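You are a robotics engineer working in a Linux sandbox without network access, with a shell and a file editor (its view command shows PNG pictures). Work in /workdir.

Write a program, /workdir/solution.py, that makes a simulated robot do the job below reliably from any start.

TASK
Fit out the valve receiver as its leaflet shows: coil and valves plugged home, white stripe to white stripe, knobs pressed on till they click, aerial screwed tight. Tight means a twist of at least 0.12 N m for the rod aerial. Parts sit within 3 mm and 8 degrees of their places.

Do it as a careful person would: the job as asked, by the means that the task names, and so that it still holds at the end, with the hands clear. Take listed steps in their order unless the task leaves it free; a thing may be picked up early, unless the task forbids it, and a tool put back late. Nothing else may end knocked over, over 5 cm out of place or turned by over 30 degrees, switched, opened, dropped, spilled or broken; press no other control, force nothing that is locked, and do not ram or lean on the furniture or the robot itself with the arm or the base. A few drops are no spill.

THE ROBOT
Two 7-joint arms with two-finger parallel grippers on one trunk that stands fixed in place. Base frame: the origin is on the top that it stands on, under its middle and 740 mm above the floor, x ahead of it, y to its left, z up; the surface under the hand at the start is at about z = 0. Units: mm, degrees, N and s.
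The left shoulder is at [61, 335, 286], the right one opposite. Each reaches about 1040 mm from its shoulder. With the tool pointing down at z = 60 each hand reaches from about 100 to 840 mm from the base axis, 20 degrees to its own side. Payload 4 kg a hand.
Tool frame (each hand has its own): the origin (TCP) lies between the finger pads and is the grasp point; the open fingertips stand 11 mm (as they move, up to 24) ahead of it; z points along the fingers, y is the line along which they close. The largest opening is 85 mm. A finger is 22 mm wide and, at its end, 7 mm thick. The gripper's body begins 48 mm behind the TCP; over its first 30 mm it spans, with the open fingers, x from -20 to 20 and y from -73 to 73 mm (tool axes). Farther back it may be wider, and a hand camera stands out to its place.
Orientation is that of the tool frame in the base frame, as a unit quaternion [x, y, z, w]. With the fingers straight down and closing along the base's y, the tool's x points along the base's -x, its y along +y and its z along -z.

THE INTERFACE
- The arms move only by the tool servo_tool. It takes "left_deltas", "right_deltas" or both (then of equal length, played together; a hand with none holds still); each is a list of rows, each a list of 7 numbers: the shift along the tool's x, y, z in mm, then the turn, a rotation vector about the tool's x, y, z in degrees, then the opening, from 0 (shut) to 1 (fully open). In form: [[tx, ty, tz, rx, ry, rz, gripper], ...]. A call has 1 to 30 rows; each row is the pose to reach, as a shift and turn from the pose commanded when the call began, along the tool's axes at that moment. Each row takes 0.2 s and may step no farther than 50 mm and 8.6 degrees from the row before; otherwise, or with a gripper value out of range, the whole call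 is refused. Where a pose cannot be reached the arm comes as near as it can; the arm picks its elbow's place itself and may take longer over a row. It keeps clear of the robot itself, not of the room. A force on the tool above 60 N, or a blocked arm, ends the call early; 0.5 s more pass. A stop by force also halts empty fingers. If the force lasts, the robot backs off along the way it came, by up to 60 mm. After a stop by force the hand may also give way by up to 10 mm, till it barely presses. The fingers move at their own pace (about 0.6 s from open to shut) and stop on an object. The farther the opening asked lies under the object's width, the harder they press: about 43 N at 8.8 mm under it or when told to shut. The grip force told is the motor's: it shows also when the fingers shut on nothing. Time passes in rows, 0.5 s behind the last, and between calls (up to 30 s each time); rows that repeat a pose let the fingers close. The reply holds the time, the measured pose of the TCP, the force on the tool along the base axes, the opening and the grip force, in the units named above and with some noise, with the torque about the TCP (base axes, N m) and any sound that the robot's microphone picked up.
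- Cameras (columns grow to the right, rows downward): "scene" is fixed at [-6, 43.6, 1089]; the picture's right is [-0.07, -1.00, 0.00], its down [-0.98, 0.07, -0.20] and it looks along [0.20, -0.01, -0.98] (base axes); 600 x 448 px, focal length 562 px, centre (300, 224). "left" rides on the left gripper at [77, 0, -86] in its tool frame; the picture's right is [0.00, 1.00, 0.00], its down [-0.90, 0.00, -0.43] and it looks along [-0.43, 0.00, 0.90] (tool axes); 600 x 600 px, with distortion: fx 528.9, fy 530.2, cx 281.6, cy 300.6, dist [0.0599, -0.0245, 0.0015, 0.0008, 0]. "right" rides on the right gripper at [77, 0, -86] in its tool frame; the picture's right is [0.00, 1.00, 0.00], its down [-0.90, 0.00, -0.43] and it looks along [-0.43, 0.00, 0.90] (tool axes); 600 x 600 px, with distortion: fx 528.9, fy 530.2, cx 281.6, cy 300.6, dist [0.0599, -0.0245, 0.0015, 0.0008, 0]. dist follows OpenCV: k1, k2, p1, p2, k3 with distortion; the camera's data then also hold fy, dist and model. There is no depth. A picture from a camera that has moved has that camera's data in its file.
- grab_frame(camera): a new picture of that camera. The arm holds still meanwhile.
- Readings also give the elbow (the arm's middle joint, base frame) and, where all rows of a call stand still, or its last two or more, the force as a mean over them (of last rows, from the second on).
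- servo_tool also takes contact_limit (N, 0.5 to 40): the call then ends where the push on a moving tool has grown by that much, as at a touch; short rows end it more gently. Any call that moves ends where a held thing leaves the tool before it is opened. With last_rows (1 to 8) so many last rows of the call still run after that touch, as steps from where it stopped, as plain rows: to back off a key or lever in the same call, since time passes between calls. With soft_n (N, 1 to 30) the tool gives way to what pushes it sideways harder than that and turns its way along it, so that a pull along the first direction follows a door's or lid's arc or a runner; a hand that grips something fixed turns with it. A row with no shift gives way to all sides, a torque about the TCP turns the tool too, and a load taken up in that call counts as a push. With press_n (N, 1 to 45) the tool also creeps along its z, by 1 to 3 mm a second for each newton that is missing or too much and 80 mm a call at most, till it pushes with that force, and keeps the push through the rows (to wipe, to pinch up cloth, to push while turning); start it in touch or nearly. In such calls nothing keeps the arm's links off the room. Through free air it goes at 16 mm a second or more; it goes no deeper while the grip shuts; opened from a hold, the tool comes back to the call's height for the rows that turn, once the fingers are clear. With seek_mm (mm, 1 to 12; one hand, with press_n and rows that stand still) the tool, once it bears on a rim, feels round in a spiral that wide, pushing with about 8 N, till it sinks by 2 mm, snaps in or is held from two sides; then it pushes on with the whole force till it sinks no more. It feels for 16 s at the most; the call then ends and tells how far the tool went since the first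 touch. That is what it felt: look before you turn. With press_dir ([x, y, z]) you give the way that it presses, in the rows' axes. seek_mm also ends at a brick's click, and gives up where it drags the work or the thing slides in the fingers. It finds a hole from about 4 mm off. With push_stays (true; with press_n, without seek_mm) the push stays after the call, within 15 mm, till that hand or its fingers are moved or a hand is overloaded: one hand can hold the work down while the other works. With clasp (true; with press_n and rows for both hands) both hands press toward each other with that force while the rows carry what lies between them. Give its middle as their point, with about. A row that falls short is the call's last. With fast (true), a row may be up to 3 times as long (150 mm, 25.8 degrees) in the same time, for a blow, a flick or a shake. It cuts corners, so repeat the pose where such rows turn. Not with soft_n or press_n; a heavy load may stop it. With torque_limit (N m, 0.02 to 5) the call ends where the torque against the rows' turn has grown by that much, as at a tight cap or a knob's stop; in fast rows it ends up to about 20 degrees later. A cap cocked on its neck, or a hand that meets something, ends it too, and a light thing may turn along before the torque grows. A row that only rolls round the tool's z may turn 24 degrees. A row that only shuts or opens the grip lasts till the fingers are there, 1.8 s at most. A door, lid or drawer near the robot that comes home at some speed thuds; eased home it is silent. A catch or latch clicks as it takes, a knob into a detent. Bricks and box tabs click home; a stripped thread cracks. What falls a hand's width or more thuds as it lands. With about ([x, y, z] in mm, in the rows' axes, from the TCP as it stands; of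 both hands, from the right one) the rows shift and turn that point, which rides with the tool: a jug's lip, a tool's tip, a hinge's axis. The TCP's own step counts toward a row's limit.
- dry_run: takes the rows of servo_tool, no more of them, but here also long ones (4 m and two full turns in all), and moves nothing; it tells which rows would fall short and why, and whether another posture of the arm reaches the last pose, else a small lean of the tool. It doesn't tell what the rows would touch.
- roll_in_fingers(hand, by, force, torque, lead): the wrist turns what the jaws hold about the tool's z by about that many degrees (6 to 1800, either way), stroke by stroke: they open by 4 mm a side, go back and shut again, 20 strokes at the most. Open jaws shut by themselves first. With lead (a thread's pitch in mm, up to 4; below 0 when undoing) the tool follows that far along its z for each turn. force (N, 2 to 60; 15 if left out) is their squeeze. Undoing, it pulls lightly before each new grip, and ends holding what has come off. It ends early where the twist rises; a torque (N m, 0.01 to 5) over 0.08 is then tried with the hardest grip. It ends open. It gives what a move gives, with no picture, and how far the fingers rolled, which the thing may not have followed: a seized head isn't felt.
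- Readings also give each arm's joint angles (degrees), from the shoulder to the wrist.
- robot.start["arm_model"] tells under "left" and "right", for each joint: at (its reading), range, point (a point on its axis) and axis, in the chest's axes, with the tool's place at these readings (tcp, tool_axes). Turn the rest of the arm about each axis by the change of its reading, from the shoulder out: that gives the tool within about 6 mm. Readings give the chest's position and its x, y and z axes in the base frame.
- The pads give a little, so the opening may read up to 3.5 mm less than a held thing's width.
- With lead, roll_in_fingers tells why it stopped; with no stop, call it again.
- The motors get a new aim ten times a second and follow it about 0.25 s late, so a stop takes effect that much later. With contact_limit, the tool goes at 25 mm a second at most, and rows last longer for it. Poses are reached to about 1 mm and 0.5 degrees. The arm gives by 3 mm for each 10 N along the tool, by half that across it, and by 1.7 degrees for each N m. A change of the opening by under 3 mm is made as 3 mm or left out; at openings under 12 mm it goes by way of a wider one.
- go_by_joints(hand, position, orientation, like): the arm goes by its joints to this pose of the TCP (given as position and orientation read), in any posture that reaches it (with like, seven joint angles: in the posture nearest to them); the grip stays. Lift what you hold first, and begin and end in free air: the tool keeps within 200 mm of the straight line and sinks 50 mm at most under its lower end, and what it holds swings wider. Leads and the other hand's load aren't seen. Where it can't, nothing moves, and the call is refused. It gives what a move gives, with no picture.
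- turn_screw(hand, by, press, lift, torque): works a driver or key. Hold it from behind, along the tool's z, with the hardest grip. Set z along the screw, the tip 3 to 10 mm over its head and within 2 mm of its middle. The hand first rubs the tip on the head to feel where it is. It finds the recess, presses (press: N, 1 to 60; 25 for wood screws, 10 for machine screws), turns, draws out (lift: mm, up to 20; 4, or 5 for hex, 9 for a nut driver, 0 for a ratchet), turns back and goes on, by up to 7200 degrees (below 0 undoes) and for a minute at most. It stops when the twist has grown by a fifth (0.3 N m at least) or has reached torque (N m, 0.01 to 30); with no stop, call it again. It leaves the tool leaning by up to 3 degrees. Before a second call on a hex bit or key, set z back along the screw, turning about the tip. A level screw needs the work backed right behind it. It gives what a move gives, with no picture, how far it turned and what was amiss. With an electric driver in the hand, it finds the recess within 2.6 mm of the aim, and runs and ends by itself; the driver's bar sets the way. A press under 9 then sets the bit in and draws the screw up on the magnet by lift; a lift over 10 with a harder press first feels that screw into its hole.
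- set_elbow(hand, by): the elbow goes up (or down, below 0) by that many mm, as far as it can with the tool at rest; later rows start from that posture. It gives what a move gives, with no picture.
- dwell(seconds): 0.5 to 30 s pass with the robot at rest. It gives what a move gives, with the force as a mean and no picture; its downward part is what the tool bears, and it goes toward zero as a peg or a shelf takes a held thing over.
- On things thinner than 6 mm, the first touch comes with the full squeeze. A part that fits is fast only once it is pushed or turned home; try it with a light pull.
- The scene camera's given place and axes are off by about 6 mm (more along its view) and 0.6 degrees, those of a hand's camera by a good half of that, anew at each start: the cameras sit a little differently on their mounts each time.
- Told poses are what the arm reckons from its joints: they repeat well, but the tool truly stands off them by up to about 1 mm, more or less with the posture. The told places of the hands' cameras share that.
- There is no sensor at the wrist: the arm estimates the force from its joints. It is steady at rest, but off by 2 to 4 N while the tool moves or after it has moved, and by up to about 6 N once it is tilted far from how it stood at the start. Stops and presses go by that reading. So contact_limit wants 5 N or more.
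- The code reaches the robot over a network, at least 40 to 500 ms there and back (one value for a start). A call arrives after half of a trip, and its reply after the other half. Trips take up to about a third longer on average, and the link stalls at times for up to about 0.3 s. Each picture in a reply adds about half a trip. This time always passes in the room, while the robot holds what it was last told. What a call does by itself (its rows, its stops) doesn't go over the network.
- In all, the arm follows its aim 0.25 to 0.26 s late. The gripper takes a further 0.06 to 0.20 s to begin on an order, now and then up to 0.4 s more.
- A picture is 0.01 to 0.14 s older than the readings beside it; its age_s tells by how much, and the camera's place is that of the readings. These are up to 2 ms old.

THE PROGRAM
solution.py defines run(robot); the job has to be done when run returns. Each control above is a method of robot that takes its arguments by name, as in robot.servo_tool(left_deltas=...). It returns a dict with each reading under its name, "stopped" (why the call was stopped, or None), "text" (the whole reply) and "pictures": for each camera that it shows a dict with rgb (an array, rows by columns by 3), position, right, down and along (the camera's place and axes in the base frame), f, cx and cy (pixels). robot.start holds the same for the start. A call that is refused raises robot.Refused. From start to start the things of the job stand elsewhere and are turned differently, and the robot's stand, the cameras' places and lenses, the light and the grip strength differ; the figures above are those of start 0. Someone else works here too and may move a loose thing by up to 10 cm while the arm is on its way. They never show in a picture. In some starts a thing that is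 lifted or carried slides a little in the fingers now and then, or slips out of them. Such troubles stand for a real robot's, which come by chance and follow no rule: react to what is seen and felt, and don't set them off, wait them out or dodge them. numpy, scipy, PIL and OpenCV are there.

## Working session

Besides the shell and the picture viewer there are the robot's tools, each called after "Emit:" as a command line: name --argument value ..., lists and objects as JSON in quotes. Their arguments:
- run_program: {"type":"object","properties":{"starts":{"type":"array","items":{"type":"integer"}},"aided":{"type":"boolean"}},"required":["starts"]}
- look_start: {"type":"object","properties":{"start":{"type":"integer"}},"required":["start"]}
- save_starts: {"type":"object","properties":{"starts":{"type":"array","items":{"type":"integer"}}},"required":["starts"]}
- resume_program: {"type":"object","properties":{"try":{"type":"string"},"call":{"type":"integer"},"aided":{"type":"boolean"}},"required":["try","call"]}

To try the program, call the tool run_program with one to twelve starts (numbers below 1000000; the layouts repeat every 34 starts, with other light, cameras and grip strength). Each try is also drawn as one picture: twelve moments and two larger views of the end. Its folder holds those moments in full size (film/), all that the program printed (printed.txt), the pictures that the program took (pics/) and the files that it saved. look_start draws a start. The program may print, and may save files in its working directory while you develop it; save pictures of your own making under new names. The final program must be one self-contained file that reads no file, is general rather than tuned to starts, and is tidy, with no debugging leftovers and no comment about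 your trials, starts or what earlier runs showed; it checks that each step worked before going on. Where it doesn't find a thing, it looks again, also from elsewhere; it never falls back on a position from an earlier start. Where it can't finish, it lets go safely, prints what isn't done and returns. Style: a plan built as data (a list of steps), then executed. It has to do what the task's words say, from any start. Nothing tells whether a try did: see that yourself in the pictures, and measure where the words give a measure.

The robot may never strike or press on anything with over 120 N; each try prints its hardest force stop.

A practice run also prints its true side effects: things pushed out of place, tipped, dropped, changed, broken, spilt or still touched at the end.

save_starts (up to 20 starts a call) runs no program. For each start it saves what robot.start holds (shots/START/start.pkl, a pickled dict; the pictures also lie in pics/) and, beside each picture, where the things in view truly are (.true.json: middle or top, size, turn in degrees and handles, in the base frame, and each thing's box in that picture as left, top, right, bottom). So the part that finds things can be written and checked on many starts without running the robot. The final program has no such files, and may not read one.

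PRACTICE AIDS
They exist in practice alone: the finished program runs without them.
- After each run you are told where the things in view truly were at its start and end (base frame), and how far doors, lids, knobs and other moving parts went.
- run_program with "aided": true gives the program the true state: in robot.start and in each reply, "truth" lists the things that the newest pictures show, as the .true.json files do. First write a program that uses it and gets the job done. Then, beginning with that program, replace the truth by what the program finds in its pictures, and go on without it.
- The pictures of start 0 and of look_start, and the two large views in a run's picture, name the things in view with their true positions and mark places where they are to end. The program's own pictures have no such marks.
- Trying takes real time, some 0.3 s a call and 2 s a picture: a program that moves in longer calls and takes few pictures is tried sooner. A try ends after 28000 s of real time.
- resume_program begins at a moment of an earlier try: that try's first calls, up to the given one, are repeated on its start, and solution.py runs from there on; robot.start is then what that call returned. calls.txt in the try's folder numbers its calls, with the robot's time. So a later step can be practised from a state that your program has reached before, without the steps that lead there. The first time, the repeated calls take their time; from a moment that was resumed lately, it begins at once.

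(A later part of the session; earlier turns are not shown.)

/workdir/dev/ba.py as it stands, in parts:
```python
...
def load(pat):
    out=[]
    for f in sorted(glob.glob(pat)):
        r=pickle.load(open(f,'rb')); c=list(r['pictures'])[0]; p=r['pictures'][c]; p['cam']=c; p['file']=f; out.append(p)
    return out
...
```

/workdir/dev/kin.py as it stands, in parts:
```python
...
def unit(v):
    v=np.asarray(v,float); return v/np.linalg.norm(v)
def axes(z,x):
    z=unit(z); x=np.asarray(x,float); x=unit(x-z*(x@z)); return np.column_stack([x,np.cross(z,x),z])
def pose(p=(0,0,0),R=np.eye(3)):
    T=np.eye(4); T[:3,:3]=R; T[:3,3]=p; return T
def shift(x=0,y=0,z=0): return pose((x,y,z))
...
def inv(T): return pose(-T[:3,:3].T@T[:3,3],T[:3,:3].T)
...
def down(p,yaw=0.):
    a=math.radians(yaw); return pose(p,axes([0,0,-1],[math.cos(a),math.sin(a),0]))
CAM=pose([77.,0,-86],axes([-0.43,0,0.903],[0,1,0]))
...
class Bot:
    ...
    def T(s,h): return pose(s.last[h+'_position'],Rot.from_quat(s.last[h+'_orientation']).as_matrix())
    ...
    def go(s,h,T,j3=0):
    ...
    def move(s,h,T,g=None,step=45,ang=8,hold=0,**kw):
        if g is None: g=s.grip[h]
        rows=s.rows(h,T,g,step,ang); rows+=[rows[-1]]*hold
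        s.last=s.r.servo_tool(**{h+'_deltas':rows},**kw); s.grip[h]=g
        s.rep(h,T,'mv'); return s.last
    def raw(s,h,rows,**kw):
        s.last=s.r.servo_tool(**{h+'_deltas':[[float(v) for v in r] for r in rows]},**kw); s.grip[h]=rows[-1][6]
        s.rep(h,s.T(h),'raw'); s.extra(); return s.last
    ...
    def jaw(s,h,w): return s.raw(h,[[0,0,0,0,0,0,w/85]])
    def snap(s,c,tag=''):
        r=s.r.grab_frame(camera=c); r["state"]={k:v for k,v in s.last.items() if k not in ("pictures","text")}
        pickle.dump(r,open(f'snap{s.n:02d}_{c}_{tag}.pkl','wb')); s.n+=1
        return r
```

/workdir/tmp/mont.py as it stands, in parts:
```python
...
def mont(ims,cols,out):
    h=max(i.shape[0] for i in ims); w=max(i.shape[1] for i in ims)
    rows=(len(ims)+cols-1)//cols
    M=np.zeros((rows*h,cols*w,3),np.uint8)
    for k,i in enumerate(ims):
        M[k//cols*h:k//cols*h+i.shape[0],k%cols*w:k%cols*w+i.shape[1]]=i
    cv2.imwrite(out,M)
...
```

View /workdir/start0/pics/000_scene.png

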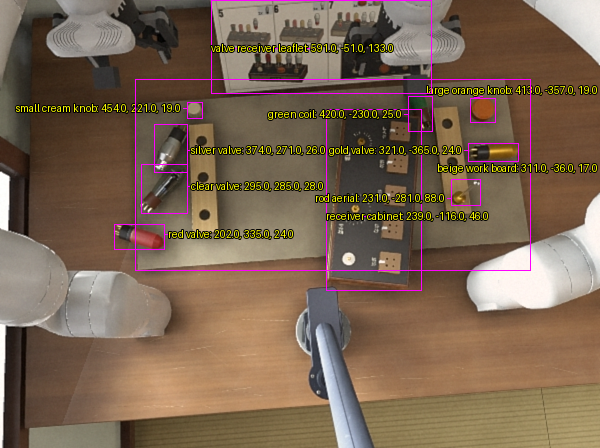

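```bash
cd /workdir && cat dev/ba.py dev/geo.py dev/show.py tmp/mont.py; ls shots/0 shots/0/pics; cat shots/0/pics/*scene*.true.json | head -c 3500; echo; python - <<'E'
import json,glob,numpy as np
for s in range(34):
    d={}
    for f in glob.glob(f'shots/{s}/pics/*.true.json'):
        j=json.load(open(f))
        for t in (j if isinstance(j,list) else j.get('things',[])): d[t['name']]=t
    if s==0: print(list(d))
E
```

```text
import sys,glob; sys.path.insert(0,'dev'); sys.path.insert(0,'tmp')
from geo import *; from kin import *; from mont import mont
from scipy.optimize import least_squares
def load(pat):
    out=[]
    for f in sorted(glob.glob(pat)):
        r=pickle.load(open(f,'rb')); c=list(r['pictures'])[0]; p=r['pictures'][c]; p['cam']=c; p['file']=f; out.append(p)
    return out
def camT(p): return pose(p['position'],Rot.from_matrix(np.column_stack([p['right'],p['down'],p['along']])).as_matrix())
def vec2T(v): return pose(v[:3])@turn(*v[3:])
def project(p,T,X):
    K=np.array([[p['f'],0,p['cx']],[0,p.get('fy',p['f']),p['cy']],[0,0,1]])
    Y=(np.array(X,float).reshape(-1,3)-T[:3,3])@T[:3,:3]
    return cv2.projectPoints(Y,np.zeros(3),np.zeros(3),K,np.array(p['dist'],float))[0].reshape(-1,2)
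def holes(p):
    g=p['rgb'][...,0].astype(np.float32); g=cv2.GaussianBlur(g,(0,0),0.6)
    c=cv2.morphologyEx(g,cv2.MORPH_CLOSE,cv2.getStructuringElement(cv2.MORPH_ELLIPSE,(23,23)))
    d=(c-g)/(c+5)
    n,l,st,ce=cv2.connectedComponentsWithStats((d>0.4).astype(np.uint8))
    o=[]
    for i in range(1,n):
        x,y,w,h,a=st[i]
        if a>12 and a>0.62*w*h and max(w,h)<1.5*min(w,h): o.append([*ce[i],a])
    return np.array(o)
if __name__=='__main__':
    V=load('runs/006_start4/snap*cal.pkl')
    print(V[0].keys(), pickle.load(open(V[0]['file'],'rb')).keys())
    p=V[3]; H=holes(p); C=pose([328,-68,0])@turn(z=-93)
    X=onz(p,H[:,:2],86); print(np.round((X-C[:3,3])@C[:3,:3],1))
    mont([v['rgb'][...,::-1] for v in V[:6]],3,'tmp/a.png')
import numpy as np, cv2, pickle, json
def ray(p,uv):
    K=np.array([[p['f'],0,p['cx']],[0,p.get('fy',p['f']),p['cy']],[0,0,1]])
    d=np.array(p.get('dist',np.zeros(5)),float)
    n=cv2.undistortPoints(np.array(uv,float).reshape(-1,1,2),K,d).reshape(-1,2)
    R=np.column_stack([p['right'],p['down'],p['along']])
    return np.c_[n,np.ones(len(n))]@R.T
def onz(p,uv,z):
    r=ray(p,uv); o=np.array(p['position']); return o+r*((z-o[2])/r[:,2])[:,None]
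def proj(p,X):
    K=np.array([[p['f'],0,p['cx']],[0,p.get('fy',p['f']),p['cy']],[0,0,1]])
    d=np.array(p.get('dist',np.zeros(5)),float)
    R=np.column_stack([p['right'],p['down'],p['along']])
    Y=(np.array(X,float).reshape(-1,3)-p['position'])@R
    return cv2.projectPoints(Y,np.zeros(3),np.zeros(3),K,d)[0].reshape(-1,2)
import sys,glob,pickle,cv2,os
sys.path.insert(0,'/workdir/tmp')
from mont import mont
def show(files,cols=4,out='/workdir/tmp/a.png',scale=0.75):
    ims=[]
    for f in files:
        if f.endswith('.png'): im=cv2.imread(f)
        else:
            r=pickle.load(open(f,'rb')); im=list(r['pictures'].values())[0]['rgb'][...,::-1].copy()
        im=cv2.resize(im,None,fx=scale,fy=scale,interpolation=cv2.INTER_AREA)
        cv2.putText(im,os.path.basename(f)[:22],(3,14),0,0.5,(0,255,255),1); ims.append(im)
    mont(ims,cols,out)
if __name__=='__main__': show(sys.argv[3:],int(sys.argv[1]),scale=float(sys.argv[2]))
import cv2,sys,numpy as np
def mont(ims,cols,out):
    h=max(i.shape[0] for i in ims); w=max(i.shape[1] for i in ims)
    rows=(len(ims)+cols-1)//cols
    M=np.zeros((rows*h,cols*w,3),np.uint8)
    for k,i in enumerate(ims):
        M[k//cols*h:k//cols*h+i.shape[0],k%cols*w:k%cols*w+i.shape[1]]=i
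    cv2.imwrite(out,M)
if __name__=='__main__':
    out=sys.argv[1]; cols=int(sys.argv[2])
    mont([cv2.imread(f) for f in sys.argv[3:]],cols,out)
shots/0:
pics
start.pkl

shots/0/pics:
000_left.json
000_left.png
000_left.true.json
000_right.json
000_right.png
000_right.true.json
000_scene.json
000_scene.png
000_scene.true.json
{"time_s": 0.0, "things": [{"name": "receiver cabinet", "centre": [239.0, -116.0, 46.0], "size": [330.0, 150.0, 79.0], "yaw": 170.0, "tilt": 1, "foot_top_z": [4.0, 89.0], "box": [326, 109, 421, 290]}, {"name": "green coil", "centre": [420.0, -230.0, 25.0], "size": [36.0, 36.0, 85.0], "yaw": 116.0, "tilt": 88, "foot_top_z": [3.0, 48.0], "box": [408, 96, 432, 131]}, {"name": "red valve", "centre": [202.0, 335.0, 24.0], "size": [30.0, 30.0, 96.0], "yaw": -22.0, "tilt": 90, "foot_top_z": [5.0, 43.0], "box": [114, 224, 164, 249]}, {"name": "gold valve", "centre": [321.0, -365.0, 24.0], "size": [30.0, 30.0, 96.0], "yaw": -178.0, "tilt": 90, "foot_top_z": [7.0, 41.0], "box": [468, 143, 518, 161]}, {"name": "silver valve", "centre": [374.0, 271.0, 26.0], "size": [36.0, 36.0, 106.0], "yaw": -101.0, "tilt": 87, "foot_top_z": [3.0, 49.0], "box": [154, 124, 187, 172]}, {"name": "clear valve", "centre": [295.0, 285.0, 28.0], "size": [42.0, 42.0, 114.0], "yaw": 54.0, "tilt": 85, "foot_top_z": [-6.0, 61.0], "box": [141, 164, 187, 213]}, {"name": "small cream knob", "centre": [454.0, 221.0, 19.0], "size": [28.0, 28.0, 20.0], "yaw": 24.0, "tilt": 0, "foot_top_z": [9.0, 29.0], "box": [187, 102, 202, 118]}, {"name": "large orange knob", "centre": [413.0, -357.0, 19.0], "size": [46.0, 46.0, 20.0], "yaw": 14.0, "tilt": 0, "foot_top_z": [9.0, 29.0], "box": [470, 98, 495, 122]}, {"name": "rod aerial", "centre": [231.0, -281.0, 88.0], "size": [24.0, 24.0, 125.0], "yaw":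 90.0, "tilt": 0, "foot_top_z": [25.0, 150.0], "box": [451, 179, 480, 205]}, {"name": "valve receiver leaflet", "centre": [591.0, -51.0, 133.0], "size": [420.0, 193.0, 265.0], "yaw": -89.0, "tilt": 0, "foot_top_z": [0.0, 265.0], "box": [211, 0, 431, 93]}, {"name": "beige work board", "centre": [311.0, -36.0, 17.0], "size": [760.0, 340.0, 33.0], "yaw": -90.0, "tilt": 0, "foot_top_z": [0.0, 33.0], "box": [135, 79, 530, 270]}]}
['receiver cabinet', 'green coil', 'red valve', 'gold valve', 'silver valve', 'clear valve', 'small cream knob', 'large orange knob', 'rod aerial', 'valve receiver leaflet', 'beige work board']
```

```bash
cd /workdir && cat > dev/lay.py <<'E'
import json,glob,numpy as np,pickle
SHORT={'receiver cabinet':'cab','green coil':'coil','red valve':'red','gold valve':'gold','silver valve':'silver','clear valve':'clear','small cream knob':'cream','large orange knob':'orange','rod aerial':'aerial','valve receiver leaflet':'leaf','beige work board':'board'}
def layout(s):
    d={}
    for f in glob.glob(f'/workdir/shots/{s}/pics/*.true.json'):
        for t in json.load(open(f))['things']: d[SHORT.get(t['name'],t['name'])]=t
    return d
if __name__=='__main__':
    for s in range(34):
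        d=layout(s); o=f'{s:2d} '
        for k in ['cab','aerial','coil','red','gold','silver','clear','cream','orange']:
            t=d.get(k)
            if not t: o+=f'{k}:?  '; continue
            c=t['centre']; o+=f"{k[:3]}({c[0]:.0f},{c[1]:.0f}"+(f",{c[2]:.0f}|{t['yaw']:.0f},{t['tilt']}" if k not in('aerial','cream','orange') else '')+') '
        print(o)
E
python dev/lay.py
```

```text
 0 cab(239,-116,46|170,1) aer(231,-281) coi(420,-230,25|116,88) red(202,335,24|-22,90) gol(321,-365,24|-178,90) sil(374,271,26|-101,87) cle(295,285,28|54,85) cre(454,221) ora(413,-357) 
 1 cab(294,42,49|88,0) aer(231,-231) coi(378,-382,22|-165,96) red(153,-45,24|12,90) gol(323,-307,24|32,90) sil(275,366,26|-157,87) cle(378,309,28|-73,85) cre(433,201) ora(425,-280) 
 2 cab(273,-54,46|3,1) aer(281,-331) coi(315,-384,25|-85,87) red(230,121,24|60,90) gol(386,-424,24|-170,90) sil(397,268,26|112,87) cle(500,91,27|-61,85) cre(295,232) ora(506,-361) 
 3 cab(266,64,46|13,1) aer(281,-231) coi(507,-241,25|-22,87) red(193,272,24|-23,90) gol(445,-314,24|-114,90) sil(484,96,26|109,87) cle(447,356,28|70,85) cre(371,315) ora(474,-94) 
 4 cab(328,-68,49|-93,0) aer(224,-307) coi(442,-110,25|3,87) red(206,26,24|-160,90) gol(230,-374,24|89,90) sil(455,211,26|45,87) cle(331,300,26|28,81) cre(416,266) ora(393,-395) 
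 5 cab(234,-64,49|-95,0) aer(231,-281) coi(250,-344,25|-103,87) red(193,283,24|125,90) gol(434,-314,24|129,90) sil(435,20,26|-97,87) cle(376,286,28|73,85) cre(277,281) ora(341,-349) 
 6 cab(283,-45,49|-87,0) aer(281,-331) coi(495,-163,25|-62,87) red(197,156,24|-115,91) gol(500,-347,24|-37,90) sil(395,64,26|21,87) cle(519,187,28|17,85) cre(482,237) ora(298,-443) 
 7 cab(285,49,49|97,0) aer(281,-231) coi(451,-276,25|128,87) red(198,329,24|10,90) gol(479,-106,24|55,90) sil(468,302,26|-55,87) cle(398,208,28|-110,85) cre(491,212) ora(395,-333) 
 8 cab(306,18,46|-168,1) aer(281,-331) coi(555,-350,22|-96,96) red(243,238,24|-127,90) gol(486,-277,24|25,90) sil(482,-146,26|-63,87) cle(495,156,28|20,85) cre(318,292) ora(324,-439) 
 9 cab(360,-87,49|93,0) aer(281,-331) coi(303,-443,25|-176,87) red(208,5,24|145,90) gol(356,-331,61|-90,0) sil(491,208,26|15,87) cle(361,159,70|-90,0) cre(390,261) ora(385,-380) 
10 cab(296,-108,49|134,0) aer(281,-381) coi(407,-288,25|-23,87) red(205,168,24|21,90) gol(420,-472,24|25,90) sil(472,166,26|-127,87) cle(404,192,28|143,85) cre(339,239) ora(296,-507) 
11 cab(316,29,49|-69,0) aer(281,-231) coi(470,-274,25|81,87) red(216,305,24|-151,90) gol(349,-396,20|-127,82) sil(413,327,26|-115,87) cle(439,375,28|-83,85) cre(511,274) ora(317,-294) 
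12 cab(230,-80,49|-121,0) aer(236,-338) coi(420,-380,25|109,87) red(147,192,24|164,91) gol(435,-299,24|-123,90) sil(313,238,26|140,87) cle(433,108,28|-56,85) cre(298,274) ora(311,-459) 
13 cab(289,-41,49|-4,0) aer(231,-281) coi(442,-295,25|2,88) red(195,163,24|-113,90) gol(350,-326,24|95,90) sil(307,163,26|-68,87) cle(260,288,28|-2,85) cre(277,333) ora(236,-414) 
14 cab(320,-49,49|-90,0) aer(281,-331) coi(421,-431,25|-141,87) red(193,52,24|174,90) gol(480,-62,24|67,90) sil(381,208,26|117,87) cle(289,247,28|-94,85) cre(375,284) ora(288,-386) 
15 cab(283,-87,46|-12,1) aer(278,-332) coi(362,-468,24|-45,100) red(218,275,24|159,91) gol(286,-431,24|46,90) sil(418,286,25|-29,88) cle(418,209,28|-66,85) cre(303,285) ora(484,-394) 
16 cab(332,-51,49|77,0) aer(281,-331) coi(489,-323,25|44,87) red(184,-124,23|-146,105) gol(476,-61,24|80,90) sil(500,229,26|4,87) cle(296,289,26|168,81) cre(420,281) ora(426,-418) 
17 cab(321,14,49|-90,0) aer(231,-231) coi(417,-124,25|-176,87) red(139,58,24|70,90) gol(440,26,24|15,90) sil(437,314,26|22,87) cle(390,403,25|47,76) cre(440,155) ora(322,-330) 
18 cab(315,-63,46|-4,1) aer(281,-281) coi(499,-247,25|11,87) red(195,105,24|46,90) gol(384,-429,21|176,101) sil(406,319,26|-137,87) cle(501,227,28|-137,85) cre(345,337) ora(413,-368) 
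19 cab(362,-103,49|-90,0) aer(270,-347) coi(312,-404,25|-92,87) red(219,-3,24|-61,90) gol(482,-357,24|-18,90) sil(387,261,26|-82,87) cle(353,142,70|-90,0) cre(475,37) ora(471,-152) 
20 cab(351,-83,49|-92,0) aer(254,-326) coi(390,-407,25|7,88) red(205,-62,24|119,90) gol(260,-385,24|-110,90) sil(413,266,26|2,87) cle(348,162,70|-92,0) cre(400,213) ora(352,-418) 
21 cab(305,-81,49|-89,0) aer(219,-328) coi(369,-382,25|-81,87) red(160,-111,24|16,90) gol(260,-440,24|-24,91) sil(419,125,26|-51,87) cle(420,-33,28|5,85) cre(427,214) ora(359,-490) 
22 cab(264,-26,46|-5,1) aer(231,-281) coi(443,-228,25|13,88) red(43,142,15|161,90) gol(447,-304,24|131,90) sil(452,242,26|-156,87) cle(356,321,28|-82,85) cre(236,293) ora(250,-401) 
23 cab(235,-137,46|5,1) aer(231,-281) coi(273,-332,25|-83,87) red(207,48,24|158,90) gol(380,-365,24|-115,90) sil(376,267,26|101,87) cle(441,291,28|-142,85) cre(424,82) ora(265,-439) 
24 cab(287,-89,49|111,0) aer(281,-331) coi(346,-443,25|177,87) red(203,235,24|93,90) gol(488,-131,24|-69,90) sil(483,93,26|156,87) cle(349,390,19|-119,85) cre(521,171) ora(441,-378) 
25 cab(278,4,46|4,1) aer(281,-281) coi(492,-322,25|-36,87) red(246,143,24|38,90) gol(486,-203,24|-179,90) sil(414,290,26|178,87) cle(296,292,28|-28,85) cre(484,122) ora(337,-360) 
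26 cab(298,-101,49|-26,0) aer(281,-331) coi(446,-527,16|176,87) red(259,285,24|-4,90) gol(311,-392,24|128,90) sil(495,199,26|13,87) cle(290,219,28|124,85) cre(429,268) ora(320,-462) 
27 cab(293,-42,49|89,0) aer(224,-331) coi(345,-450,25|179,87) red(150,25,24|-48,91) gol(429,-304,24|-165,90) sil(417,-72,26|25,87) cle(442,219,28|-159,85) cre(323,226) ora(318,-385) 
28 cab(371,14,49|-90,0) aer(281,-231) coi(480,-274,25|74,87) red(215,-48,24|-149,90) gol(404,-274,57|-31,0) sil(379,516,17|59,87) cle(488,193,28|5,85) cre(413,372) ora(361,-311) 
29 cab(415,-4,49|-95,0) aer(270,-249) coi(286,-389,24|-172,99) red(225,57,24|-138,90) gol(409,-344,24|14,90) sil(474,327,26|-128,87) cle(393,182,28|-96,85) cre(363,316) ora(476,-313) 
30 cab(317,-173,49|15,0) aer(271,-328) coi(299,-415,25|173,87) red(258,267,24|-18,90) gol(485,-375,24|116,90) sil(283,244,26|153,87) cle(423,252,28|137,85) cre(463,12) ora(419,-440) 
31 cab(262,-39,49|159,0) aer(231,-331) coi(273,-393,25|143,87) red(149,219,24|-74,90) gol(387,-413,24|-126,90) sil(341,218,26|-78,87) cle(270,112,28|-114,85) cre(396,273) ora(326,-448) 
32 cab(317,-45,49|43,0) aer(281,-331) coi(424,-481,21|-52,77) red(209,250,24|-169,90) gol(429,-389,24|66,90) sil(426,303,22|59,104) cle(364,285,26|41,81) cre(476,231) ora(307,-451) 
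33 cab(387,-123,49|87,0) aer(264,-385) coi(373,-592,16|117,87) red(222,225,24|65,91) gol(440,-453,24|-72,90) sil(436,170,26|68,87) cle(404,220,28|-82,85) cre(250,157) ora(488,-378) 
```

```bash
cd /workdir && cat > dev/e8.py <<'E'
C=np.array([[-0.05942468088707357, 0.9982325037965645, 0.0007587262426632265, 328.79682481769106], [-0.9982314919480672, -0.05942581307105387, 0.0015688288562458982, -68.52887065603532], [0.0016111438810672521, -0.0006641572750450167, 0.9999984815541013, 88.01303684212722], [0.0, 0.0, 0.0, 1.0]])
def look(t,d,dist,up):
    d=unit(d); Cm=pose(np.array(t)-d*dist,axes(d,np.cross(-np.array(up),d))); return Cm@inv(CAM)

def run(robot):
    b=Bot(robot)
    h='right'
    b.go('left',down([350,250,300],0))
    A=np.array([224.5,-307,25.])
    def tilted(p,yaw,th):
        u=np.array([math.cos(math.radians(yaw)),math.sin(math.radians(yaw)),0])
        return pose(p,axes(-u*math.sin(math.radians(th))-np.array([0,0,math.cos(math.radians(th))]),u))
    P=tilted(A+[0,0,100],8,10)
    b.go(h,shift(z=110)@P); b.jaw(h,30); b.snap(h,'aer'); b.move(h,shift(z=55)@P); b.snap(h,'aer')
    b.move(h,P,step=15,hold=1); b.move(h,P,hold=1); b.snap(h,'aer'); b.jaw(h,0); b.snap(h,'aer')
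    b.move(h,shift(z=20)@P,step=5);b.move(h,shift(z=120)@P); b.snap(h,'aer')
    S=C@shift(124,-41,-9)
    def rel(): 
        E=inv(S)@b.T(h); print('      rel',np.round(E[:3,3],2),b.last[h+'_force'],b.last[h+'_ft_torque'],b.last[h+'_joint angles'][6],b.last[h+'_grip_width'],b.last['t'],[l[:400] for l in b.last['text'].split('\n') if not l.startswith(('left','right','chest','t:','stopped'))])
    b.rep=lambda *a:None; b.extra=lambda:None
    G=tilted(S[:3,3]+[0,0,100],20,10)
    b.go(h,shift(z=40)@G); b.snap(h,'aer')
    b.go('left',look(S[:3,3]+[0,0,25],[-0.3,-1,-0.6],250,[0,0,-1]))
    b.move(h,shift(z=14)@G,hold=1);b.move(h,shift(z=13)@G,hold=1); rel(); b.snap('left','aer');b.snap(h,'aer')
    b.move(h,shift(z=-2)@G,step=2,contact_limit=5); rel(); b.snap('left','aer')
    b.jaw(h,25); rel(); b.snap('left','aer')
    V=down(S[:3,3]+[0,0,104],20)
    b.move(h,V,hold=1); b.move(h,V,hold=1); rel(); b.snap('left','aer')
    for k in range(5):
        b.last=robot.roll_in_fingers(hand=h,by=360,force=30,torque=0.17,lead=1.0); rel(); b.snap('left','aer')
    b.move(h,shift(z=60)@V,g=0.3)
E
cat dev/kin.py dev/e8.py > solution.py
```

```text
(no output)
```

Emit:
run_program --starts '[4]' --aided true

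```text
start 4: the program ran to its end; ended at 206 s after 39 calls; force stops 0; side effects: none; picture: runs/011_start4/film.png
truly, at the start (base frame, mm): receiver cabinet middle [328.0, -68.0, 49.0], turned -93.0 degrees; green coil middle [442.0, -110.0, 25.0], turned 3.0 degrees; red valve middle [206.0, 26.0, 24.0], turned -160.0 degrees; gold valve middle [230.0, -374.0, 24.0], turned 89.0 degrees; silver valve middle [455.0, 211.0, 26.0], turned 45.0 degrees; clear valve middle [331.0, 300.0, 26.0], turned 28.0 degrees; small cream knob middle [416.0, 266.0, 19.0], turned -67.0 degrees; large orange knob middle [393.0, -395.0, 19.0], turned 22.0 degrees; rod aerial middle [224.0, -307.0, 88.0], turned 87.0 degrees; valve receiver leaflet middle [639.0, -85.0, 133.0], turned -87.0 degrees; beige work board middle [318.0, -68.0, 17.0], turned -93.0 degrees
truly, at the end (base frame, mm): receiver cabinet middle [327.0, -69.0, 49.0], turned -94.0 degrees; green coil middle [443.0, -110.0, 25.0], turned 2.0 degrees; red valve middle [204.0, 25.0, 24.0], turned -160.0 degrees; gold valve middle [230.0, -372.0, 24.0], turned 91.0 degrees; silver valve middle [455.0, 211.0, 26.0], turned 45.0 degrees; clear valve middle [331.0, 300.0, 26.0], turned 28.0 degrees; small cream knob middle [416.0, 266.0, 19.0], turned -67.0 degrees; large orange knob middle [393.0, -395.0, 19.0], turned 22.0 degrees; rod aerial middle [280.0, -190.0, 143.0], turned 102.0 degrees; beige work board middle [318.0, -68.0, 17.0], turned -93.0 degrees; valve receiver leaflet middle [639.0, -85.0, 133.0], turned -87.0 degrees
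 7.60e+00 -6.60e+00  0.00e+00  1.28e+02  1.00e-01  6.86e+01  4.00e-01]
go right [ 224.5 -307.   235. ] err [-0.3 -0.4 -0.2] [ 0.2 -0.1 -0.1] J [6.6, -6.5, -0.8, 128.0, -0.2, 68.7, 0.8] F [2.7, 0.3, 0.3] w 85.1 0.1 t 17.2 
raw right [ 224.2 -306.6  235.2] err [0. 0. 0.] [0. 0. 0.] J [6.6, -6.5, -0.8, 128.0, -0.2, 68.7, 0.8] F [2.8, 0.2, 0.3] w 30.4 0.1 t 18.4 
   | ["right joints allow a turn about the tool's z of: [180.0, -180.0]"]
mv right [ 224.5 -307.   180. ] err [0.5 0.8 0.5] [-0.2 -0.  -0. ] J [6.6, -0.3, -1.1, 135.3, 0.3, 55.0, 0.1] F [0.9, -0.3, 0.9] w 30.4 0.1 t 19.6 
mv right [ 224.5 -307.   125. ] err [-0.9 -0.1 -0.6] [-0.2  0.1 -0. ] J [6.8, 8.2, -1.2, 141.5, 0.6, 40.1, -0.5] F [0.6, 0.3, 1.4] w 30.4 0.0 t 21.3 
mv right [ 224.5 -307.   125. ] err [ 0.9 -0.5  0.5] [ 0.  -0.2  0.1] J [6.6, 8.9, -1.2, 141.1, 0.3, 40.2, 0.0] F [0.4, 0.3, 0.8] w 30.4 0.0 t 22.3 
raw right [ 225.2 -306.4  124.3] err [0. 0. 0.] [0. 0. 0.] J [6.6, 8.9, -1.2, 141.2, 0.3, 40.1, 0.0] F [0.4, 0.3, 0.8] w 7.0 41.4 t 23.6 
   | ["right joints allow a turn about the tool's z of: [270.0, -290.0]"]
mv right [ 224.5 -307.   145. ] err [-0.5  0.4 -0.7] [-0.2  0.3  0.1] J [6.6, 4.5, -1.3, 139.5, 0.5, 45.7, -0.3] F [1.7, 0.0, -1.5] w 7.0 40.8 t 25.4 
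mv right [ 224.5 -307.   245. ] err [0.3 0.5 0.6] [ 0.2  0.  -0.1] J [6.1, -7.3, -0.9, 126.6, -0.3, 70.7, 1.2] F [1.8, -0.2, -1.5] w 7.0 41.4 t 26.6 
plan [ 30.1   7.5   0.  117.1  -1.9  65.2  -9.1]
plan [ 39.7  23.    0.  110.6 -49.8  43.3 -76.5]
      rel [  0.45   0.75 113.36] [1.3, 0.2, 1.0] [-0.25, 0.19, -0.15] -9.5 7.0 34.8 []
      rel [ -0.65   0.39 105.36] [0.7, 0.4, 2.0] [-0.16, -0.04, -0.07] -9.4 7.0 36.9 []
      rel [3.8000e-01 5.0000e-02 1.0526e+02] [0.5, 0.6, 1.6] [-0.22, -0.07, -0.03] -9.3 25.0 38.2 []
      rel [  0.31  -0.55 103.16] [-0.3, 0.5, 1.7] [-0.24, -0.07, -0.01] -13.1 25.0 40.6 []
      rel [ 2.0000e-02 -7.7000e-01  1.0146e+02] [0.4, -1.0, 1.0] [0.27, 0.17, -0.02] -14.5 13.1 72.5 ['fingers rolled: 360.0', 'strokes: 4']
      rel [  0.26  -1.46 100.26] [1.6, -0.5, 0.4] [-0.04, 0.25, 0.0] -14.3 13.1 104.8 ['fingers rolled: 360.0', 'strokes: 4']
      rel [-0.25 -1.39 98.66] [1.3, 0.2, 0.5] [-0.07, 0.29, -0.02] -13.3 12.8 139.2 ['fingers rolled: 360.0', 'strokes: 4']
      rel [ 0.33 -1.05 96.86] [0.6, 0.5, 1.1] [-0.07, 0.24, -0.12] -13.4 12.8 172.7 ['fingers rolled: 360.0', 'strokes: 4']
      rel [ 0.77 -1.72 94.96] [0.7, 0.4, 0.2] [-0.14, 0.04, -0.07] -13.0 12.8 204.6 ['fingers rolled: 360.0', 'strokes: 4']
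```

```bash
cd /workdir && ls runs/011_start4; python - <<'E'
import glob,pickle,cv2,sys,numpy as np,os
sys.path.insert(0,'tmp')
from mont import mont
fs=sorted(glob.glob('runs/011_start4/snap*'))
ims=[]
for f in fs:
    r=pickle.load(open(f,'rb')); im=list(r['pictures'].values())[0]['rgb'][...,::-1].copy()
    if 'left' in f: im=cv2.resize(im[130:430,130:430],(400,400),interpolation=cv2.INTER_CUBIC)
    else: im=cv2.resize(im,(400,400),interpolation=cv2.INTER_AREA)
    cv2.putText(im,os.path.basename(f)[:22],(3,14),0,0.5,(0,255,255),1); ims.append(im)
mont(ims,4,'tmp/a.png')
E
```

```text
calls.txt
film
film.png
pics
printed.txt
snap00_right_aer.pkl
snap01_right_aer.pkl
snap02_right_aer.pkl
snap03_right_aer.pkl
snap04_right_aer.pkl
snap05_right_aer.pkl
snap06_left_aer.pkl
snap07_right_aer.pkl
snap08_left_aer.pkl
snap09_left_aer.pkl
snap10_left_aer.pkl
snap11_left_aer.pkl
snap12_left_aer.pkl
snap13_left_aer.pkl
snap14_left_aer.pkl
snap15_left_aer.pkl
solution.py
```

View /workdir/tmp/a.png

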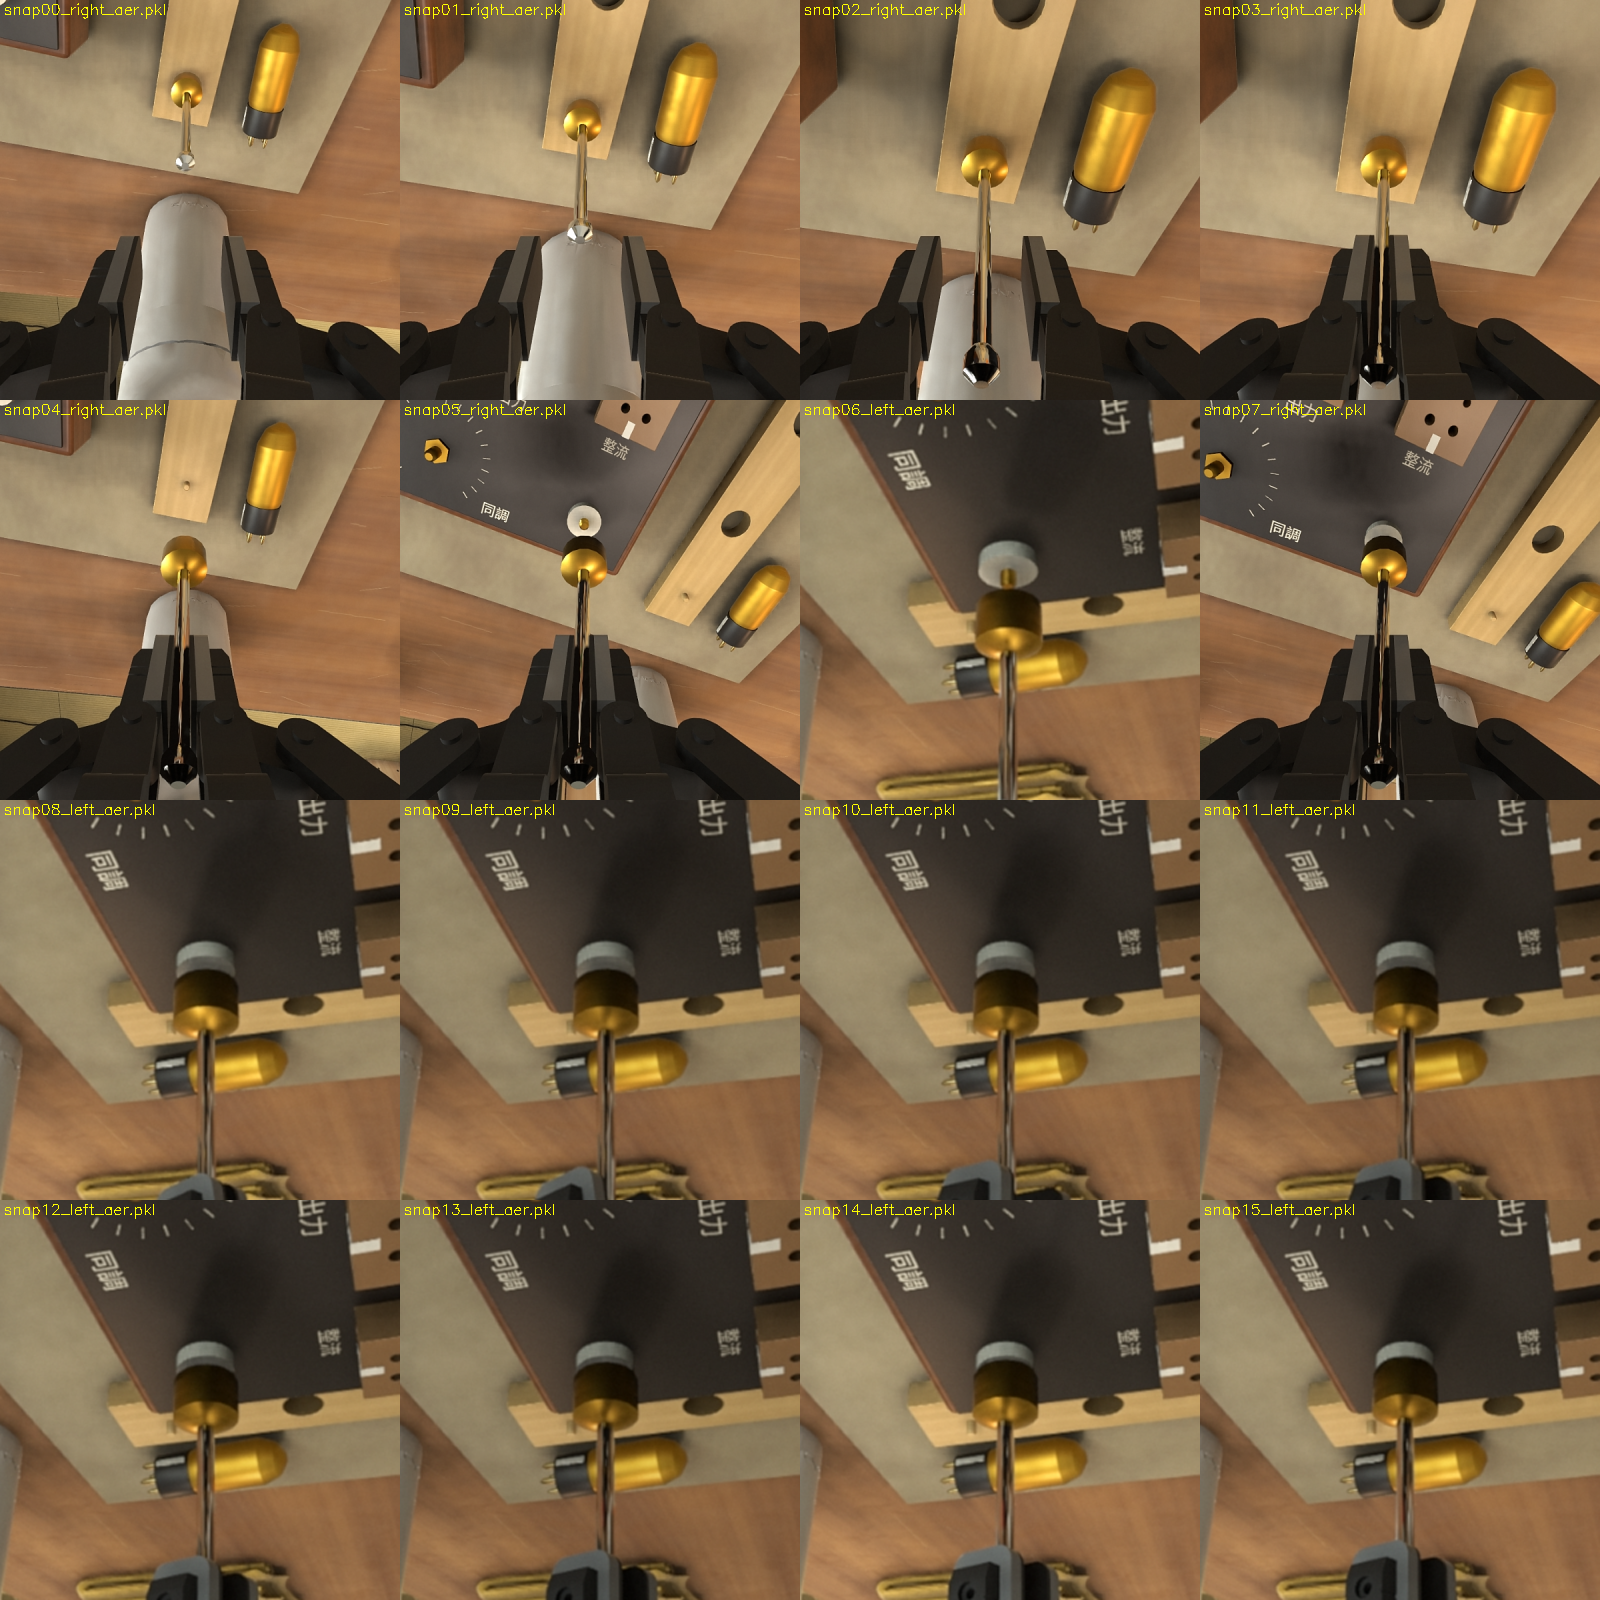

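```bash
cd /workdir && cat runs/011_start4/calls.txt | tail -16; python - <<'E'
import glob,pickle,cv2,sys,numpy as np,os
sys.path.insert(0,'tmp')
from mont import mont
fs=sorted(glob.glob('runs/011_start4/snap*left*'))[2:]
ims=[]
for f in fs:
    r=pickle.load(open(f,'rb')); im=list(r['pictures'].values())[0]['rgb'][...,::-1].copy()
    im=cv2.resize(im[225:325,245:325],(240,300),interpolation=cv2.INTER_CUBIC)
    im=np.clip(im*1.8,0,255).astype(np.uint8)
    for y in range(0,300,30): cv2.line(im,(0,y),(15,y),(0,255,0))
    ims.append(im)
    print([t for t in r['truth'] if 'aerial' in t['name']] if isinstance(r['truth'],list) else r['truth'])
mont(ims,7,'tmp/a.png')
E
cat > dev/e9.py <<'E'
C=np.array([[-0.05942468088707357, 0.9982325037965645, 0.0007587262426632265, 328.79682481769106], [-0.9982314919480672, -0.05942581307105387, 0.0015688288562458982, -68.52887065603532], [0.0016111438810672521, -0.0006641572750450167, 0.9999984815541013, 88.01303684212722], [0.0, 0.0, 0.0, 1.0]])
def run(robot):
    b=Bot(robot); h='right'
    S=C@shift(124,-41,-9)
    def rel(): 
        E=inv(S)@b.T(h); print('      rel',np.round(E[:3,3],2),b.last[h+'_force'],b.last[h+'_ft_torque'],b.last[h+'_joint angles'][6],b.last[h+'_grip_width'],b.last['t'],[l[:400] for l in b.last['text'].split('\n') if not l.startswith(('left','right','chest','t:'))])
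    b.rep=lambda *a:None; b.extra=lambda:None
    for k in range(4):
        b.last=robot.roll_in_fingers(hand=h,by=360,force=30,torque=0.17,lead=1.0); rel(); b.snap('left','aer')
        print({k:v for k,v in b.last.items() if not k.startswith(('left','right','chest','text','truth'))})
E
cat dev/kin.py dev/e9.py > solution.py
```

```text
24 38.2 s servo_tool
25 38.3 s grab_frame
26 39.6 s servo_tool
27 40.6 s servo_tool
28 40.7 s grab_frame
29 72.5 s roll_in_fingers
30 72.6 s grab_frame
31 104.8 s roll_in_fingers
32 104.9 s grab_frame
33 139.2 s roll_in_fingers
34 139.3 s grab_frame
35 172.7 s roll_in_fingers
36 172.8 s grab_frame
37 204.6 s roll_in_fingers
38 204.7 s grab_frame
39 206.0 s servo_tool
[{'name': 'rod aerial', 'centre': [280.0, -190.0, 148.0], 'size': [24.0, 24.0, 125.0], 'yaw': 99.0, 'tilt': 0, 'foot_top_z': [85.0, 210.0]}]
[{'name': 'rod aerial', 'centre': [280.0, -190.0, 148.0], 'size': [24.0, 24.0, 125.0], 'yaw': 99.0, 'tilt': 0, 'foot_top_z': [85.0, 210.0]}]
[{'name': 'rod aerial', 'centre': [280.0, -190.0, 147.0], 'size': [24.0, 24.0, 125.0], 'yaw': 100.0, 'tilt': 0, 'foot_top_z': [84.0, 209.0]}]
[{'name': 'rod aerial', 'centre': [280.0, -190.0, 146.0], 'size': [24.0, 24.0, 125.0], 'yaw': 100.0, 'tilt': 0, 'foot_top_z': [83.0, 208.0]}]
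[{'name': 'rod aerial', 'centre': [280.0, -190.0, 145.0], 'size': [24.0, 24.0, 125.0], 'yaw': 101.0, 'tilt': 0, 'foot_top_z': [82.0, 207.0]}]
[{'name': 'rod aerial', 'centre': [280.0, -190.0, 144.0], 'size': [24.0, 24.0, 125.0], 'yaw': 101.0, 'tilt': 0, 'foot_top_z': [81.0, 206.0]}]
[{'name': 'rod aerial', 'centre': [280.0, -190.0, 143.0], 'size': [24.0, 24.0, 125.0], 'yaw': 102.0, 'tilt': 0, 'foot_top_z': [80.0, 205.0]}]
```

View /workdir/tmp/a.png

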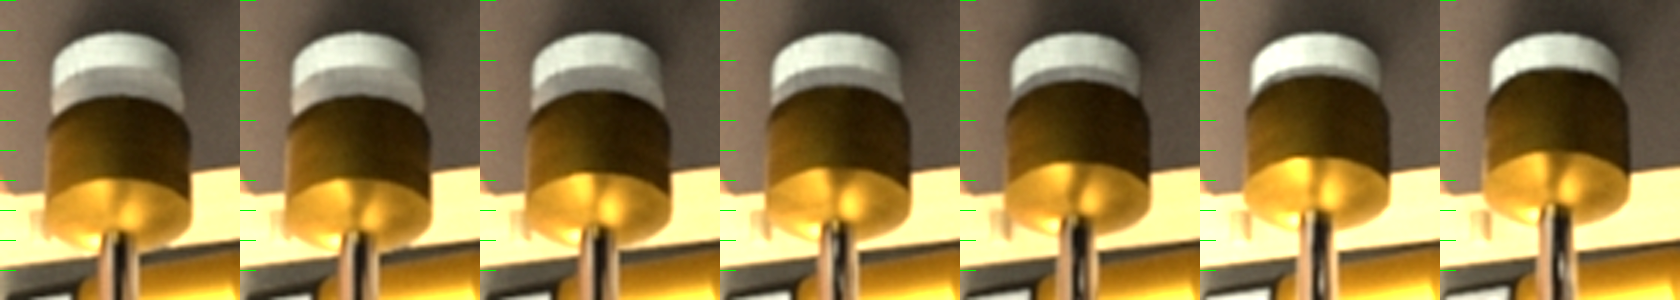

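Emit:
resume_program --try "011_start4" --call 38 --aided true

```text
start 4: the program ran to its end; ended at 380 s after 8 calls; force stops 0; side effects: none; picture: runs/012_start4/film.png
truly, at the start (base frame, mm): receiver cabinet middle [328.0, -68.0, 49.0], turned -93.0 degrees; green coil middle [442.0, -110.0, 25.0], turned 3.0 degrees; red valve middle [206.0, 26.0, 24.0], turned -160.0 degrees; gold valve middle [230.0, -374.0, 24.0], turned 89.0 degrees; silver valve middle [455.0, 211.0, 26.0], turned 45.0 degrees; clear valve middle [331.0, 300.0, 26.0], turned 28.0 degrees; small cream knob middle [416.0, 266.0, 19.0], turned -67.0 degrees; large orange knob middle [393.0, -395.0, 19.0], turned 22.0 degrees; rod aerial middle [224.0, -307.0, 88.0], turned 87.0 degrees; valve receiver leaflet middle [639.0, -85.0, 133.0], turned -87.0 degrees; beige work board middle [318.0, -68.0, 17.0], turned -93.0 degrees
truly, at the end (base frame, mm): receiver cabinet middle [327.0, -69.0, 49.0], turned -94.0 degrees; green coil middle [445.0, -110.0, 25.0], turned 2.0 degrees; red valve middle [202.0, 25.0, 24.0], turned -160.0 degrees; gold valve middle [230.0, -370.0, 24.0], turned 91.0 degrees; silver valve middle [455.0, 211.0, 26.0], turned 45.0 degrees; clear valve middle [331.0, 300.0, 26.0], turned 28.0 degrees; small cream knob middle [416.0, 266.0, 19.0], turned -67.0 degrees; large orange knob middle [393.0, -395.0, 19.0], turned 22.0 degrees; rod aerial middle [280.0, -190.0, 142.0], turned 120.0 degrees; beige work board middle [318.0, -68.0, 17.0], turned -93.0 degrees; valve receiver leaflet middle [639.0, -85.0, 133.0], turned -87.0 degrees
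      rel [-4.000e-02 -1.670e+00  9.356e+01] [1.4, -0.1, 0.9] [0.05, 0.11, 0.15] -13.8 12.8 236.5 ['fingers rolled: 360.0', 'strokes: 4']
{'stopped': None, 't': 236.5, 'fingers rolled': 360.0, 'strokes': 4, 'pictures': {}}
      rel [ 0.7  -2.43 92.06] [0.9, -0.3, 0.3] [0.02, 0.13, 0.01] -15.0 12.8 290.6 ['fingers rolled: 360.0', 'strokes: 7']
{'stopped': None, 't': 290.6, 'fingers rolled': 360.0, 'strokes': 7, 'pictures': {}}
      rel [-0.17 -1.27 90.06] [1.1, -0.3, 0.7] [-0.08, 0.11, 0.12] -14.7 12.8 344.5 ['fingers rolled: 360.0', 'strokes: 7']
{'stopped': None, 't': 344.5, 'fingers rolled': 360.0, 'strokes': 7, 'pictures': {}}
      rel [ 0.83 -1.22 90.96] [1.6, 0.6, 0.6] [-0.07, 0.1, -0.11] -13.7 12.8 379.4 ['fingers rolled: 360.0', 'strokes: 4']
{'stopped': None, 't': 379.4, 'fingers rolled': 360.0, 'strokes': 4, 'pictures': {}}
```

```bash
cd /workdir && python - <<'E'
import glob,pickle
for f in sorted(glob.glob('runs/012_start4/snap*left*')):
    r=pickle.load(open(f,'rb')); print([t for t in r['truth'] if 'aerial' in t['name']])
E
cat runs/012_start4/calls.txt | tail; cat > dev/e9.py <<'E'
C=np.array([[-0.05942468088707357, 0.9982325037965645, 0.0007587262426632265, 328.79682481769106], [-0.9982314919480672, -0.05942581307105387, 0.0015688288562458982, -68.52887065603532], [0.0016111438810672521, -0.0006641572750450167, 0.9999984815541013, 88.01303684212722], [0.0, 0.0, 0.0, 1.0]])
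def run(robot):
    b=Bot(robot); h='right'
    S=C@shift(124,-41,-9)
    def rel(tag='',look=False):
        E=inv(S)@b.T(h); y=''
        if look: y=[(t['yaw'],t['centre'][2]) for t in robot.grab_frame(camera='left')['truth'] if 'aerial' in t['name']]
        print(tag,np.round(E[:3,3],1),b.last[h+'_force'],b.last[h+'_ft_torque'],b.last[h+'_joint angles'][6],b.last[h+'_grip_width'],b.last[h+'_gripper_force'],y,[l[:200] for l in b.last['text'].split('\n') if not l.startswith(('left','right','chest','t:'))])
    b.rep=lambda *a:None; b.extra=lambda:None
    V=down(S[:3,3]+[0,0,98],-40)
    b.move(h,V,g=0.2,hold=1); b.move(h,V,hold=1); rel('at',True)
    def tw(a,g,n=5,**k): b.raw(h,[[0,0,0,0,0,a*(i+1)/n,g] for i in range(n)]+[[0,0,0,0,0,a,g]]*3,**k)
    for k in range(3): tw(15,0.2); rel('free+')
    for k in range(3): tw(-15,0.2); rel('free-')
    tw(-90,0.2); tw(15,0.2); rel('free+')
    for rep in range(3):
        b.jaw(h,0); rel('shut',True)
        for k in range(10): tw(15,0); rel('grip+',True)
        b.jaw(h,17); rel('open',True); tw(-165,0.2,n=8); tw(15,0.2); rel('free+')
E
cat dev/kin.py dev/e9.py > solution.py
```

```text
[{'name': 'rod aerial', 'centre': [280.0, -190.0, 142.0], 'size': [24.0, 24.0, 125.0], 'yaw': 121.0, 'tilt': 0, 'foot_top_z': [79.0, 204.0]}]
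[{'name': 'rod aerial', 'centre': [280.0, -190.0, 142.0], 'size': [24.0, 24.0, 125.0], 'yaw': 120.0, 'tilt': 0, 'foot_top_z': [79.0, 204.0]}]
[{'name': 'rod aerial', 'centre': [280.0, -190.0, 142.0], 'size': [24.0, 24.0, 125.0], 'yaw': 120.0, 'tilt': 0, 'foot_top_z': [79.0, 204.0]}]
[{'name': 'rod aerial', 'centre': [280.0, -190.0, 142.0], 'size': [24.0, 24.0, 125.0], 'yaw': 120.0, 'tilt': 0, 'foot_top_z': [79.0, 204.0]}]
37 204.6 s roll_in_fingers
38 204.7 s grab_frame
39 236.5 s roll_in_fingers
40 236.5 s grab_frame
41 290.6 s roll_in_fingers
42 290.7 s grab_frame
43 344.5 s roll_in_fingers
44 344.6 s grab_frame
45 379.4 s roll_in_fingers
46 379.5 s grab_frame
```

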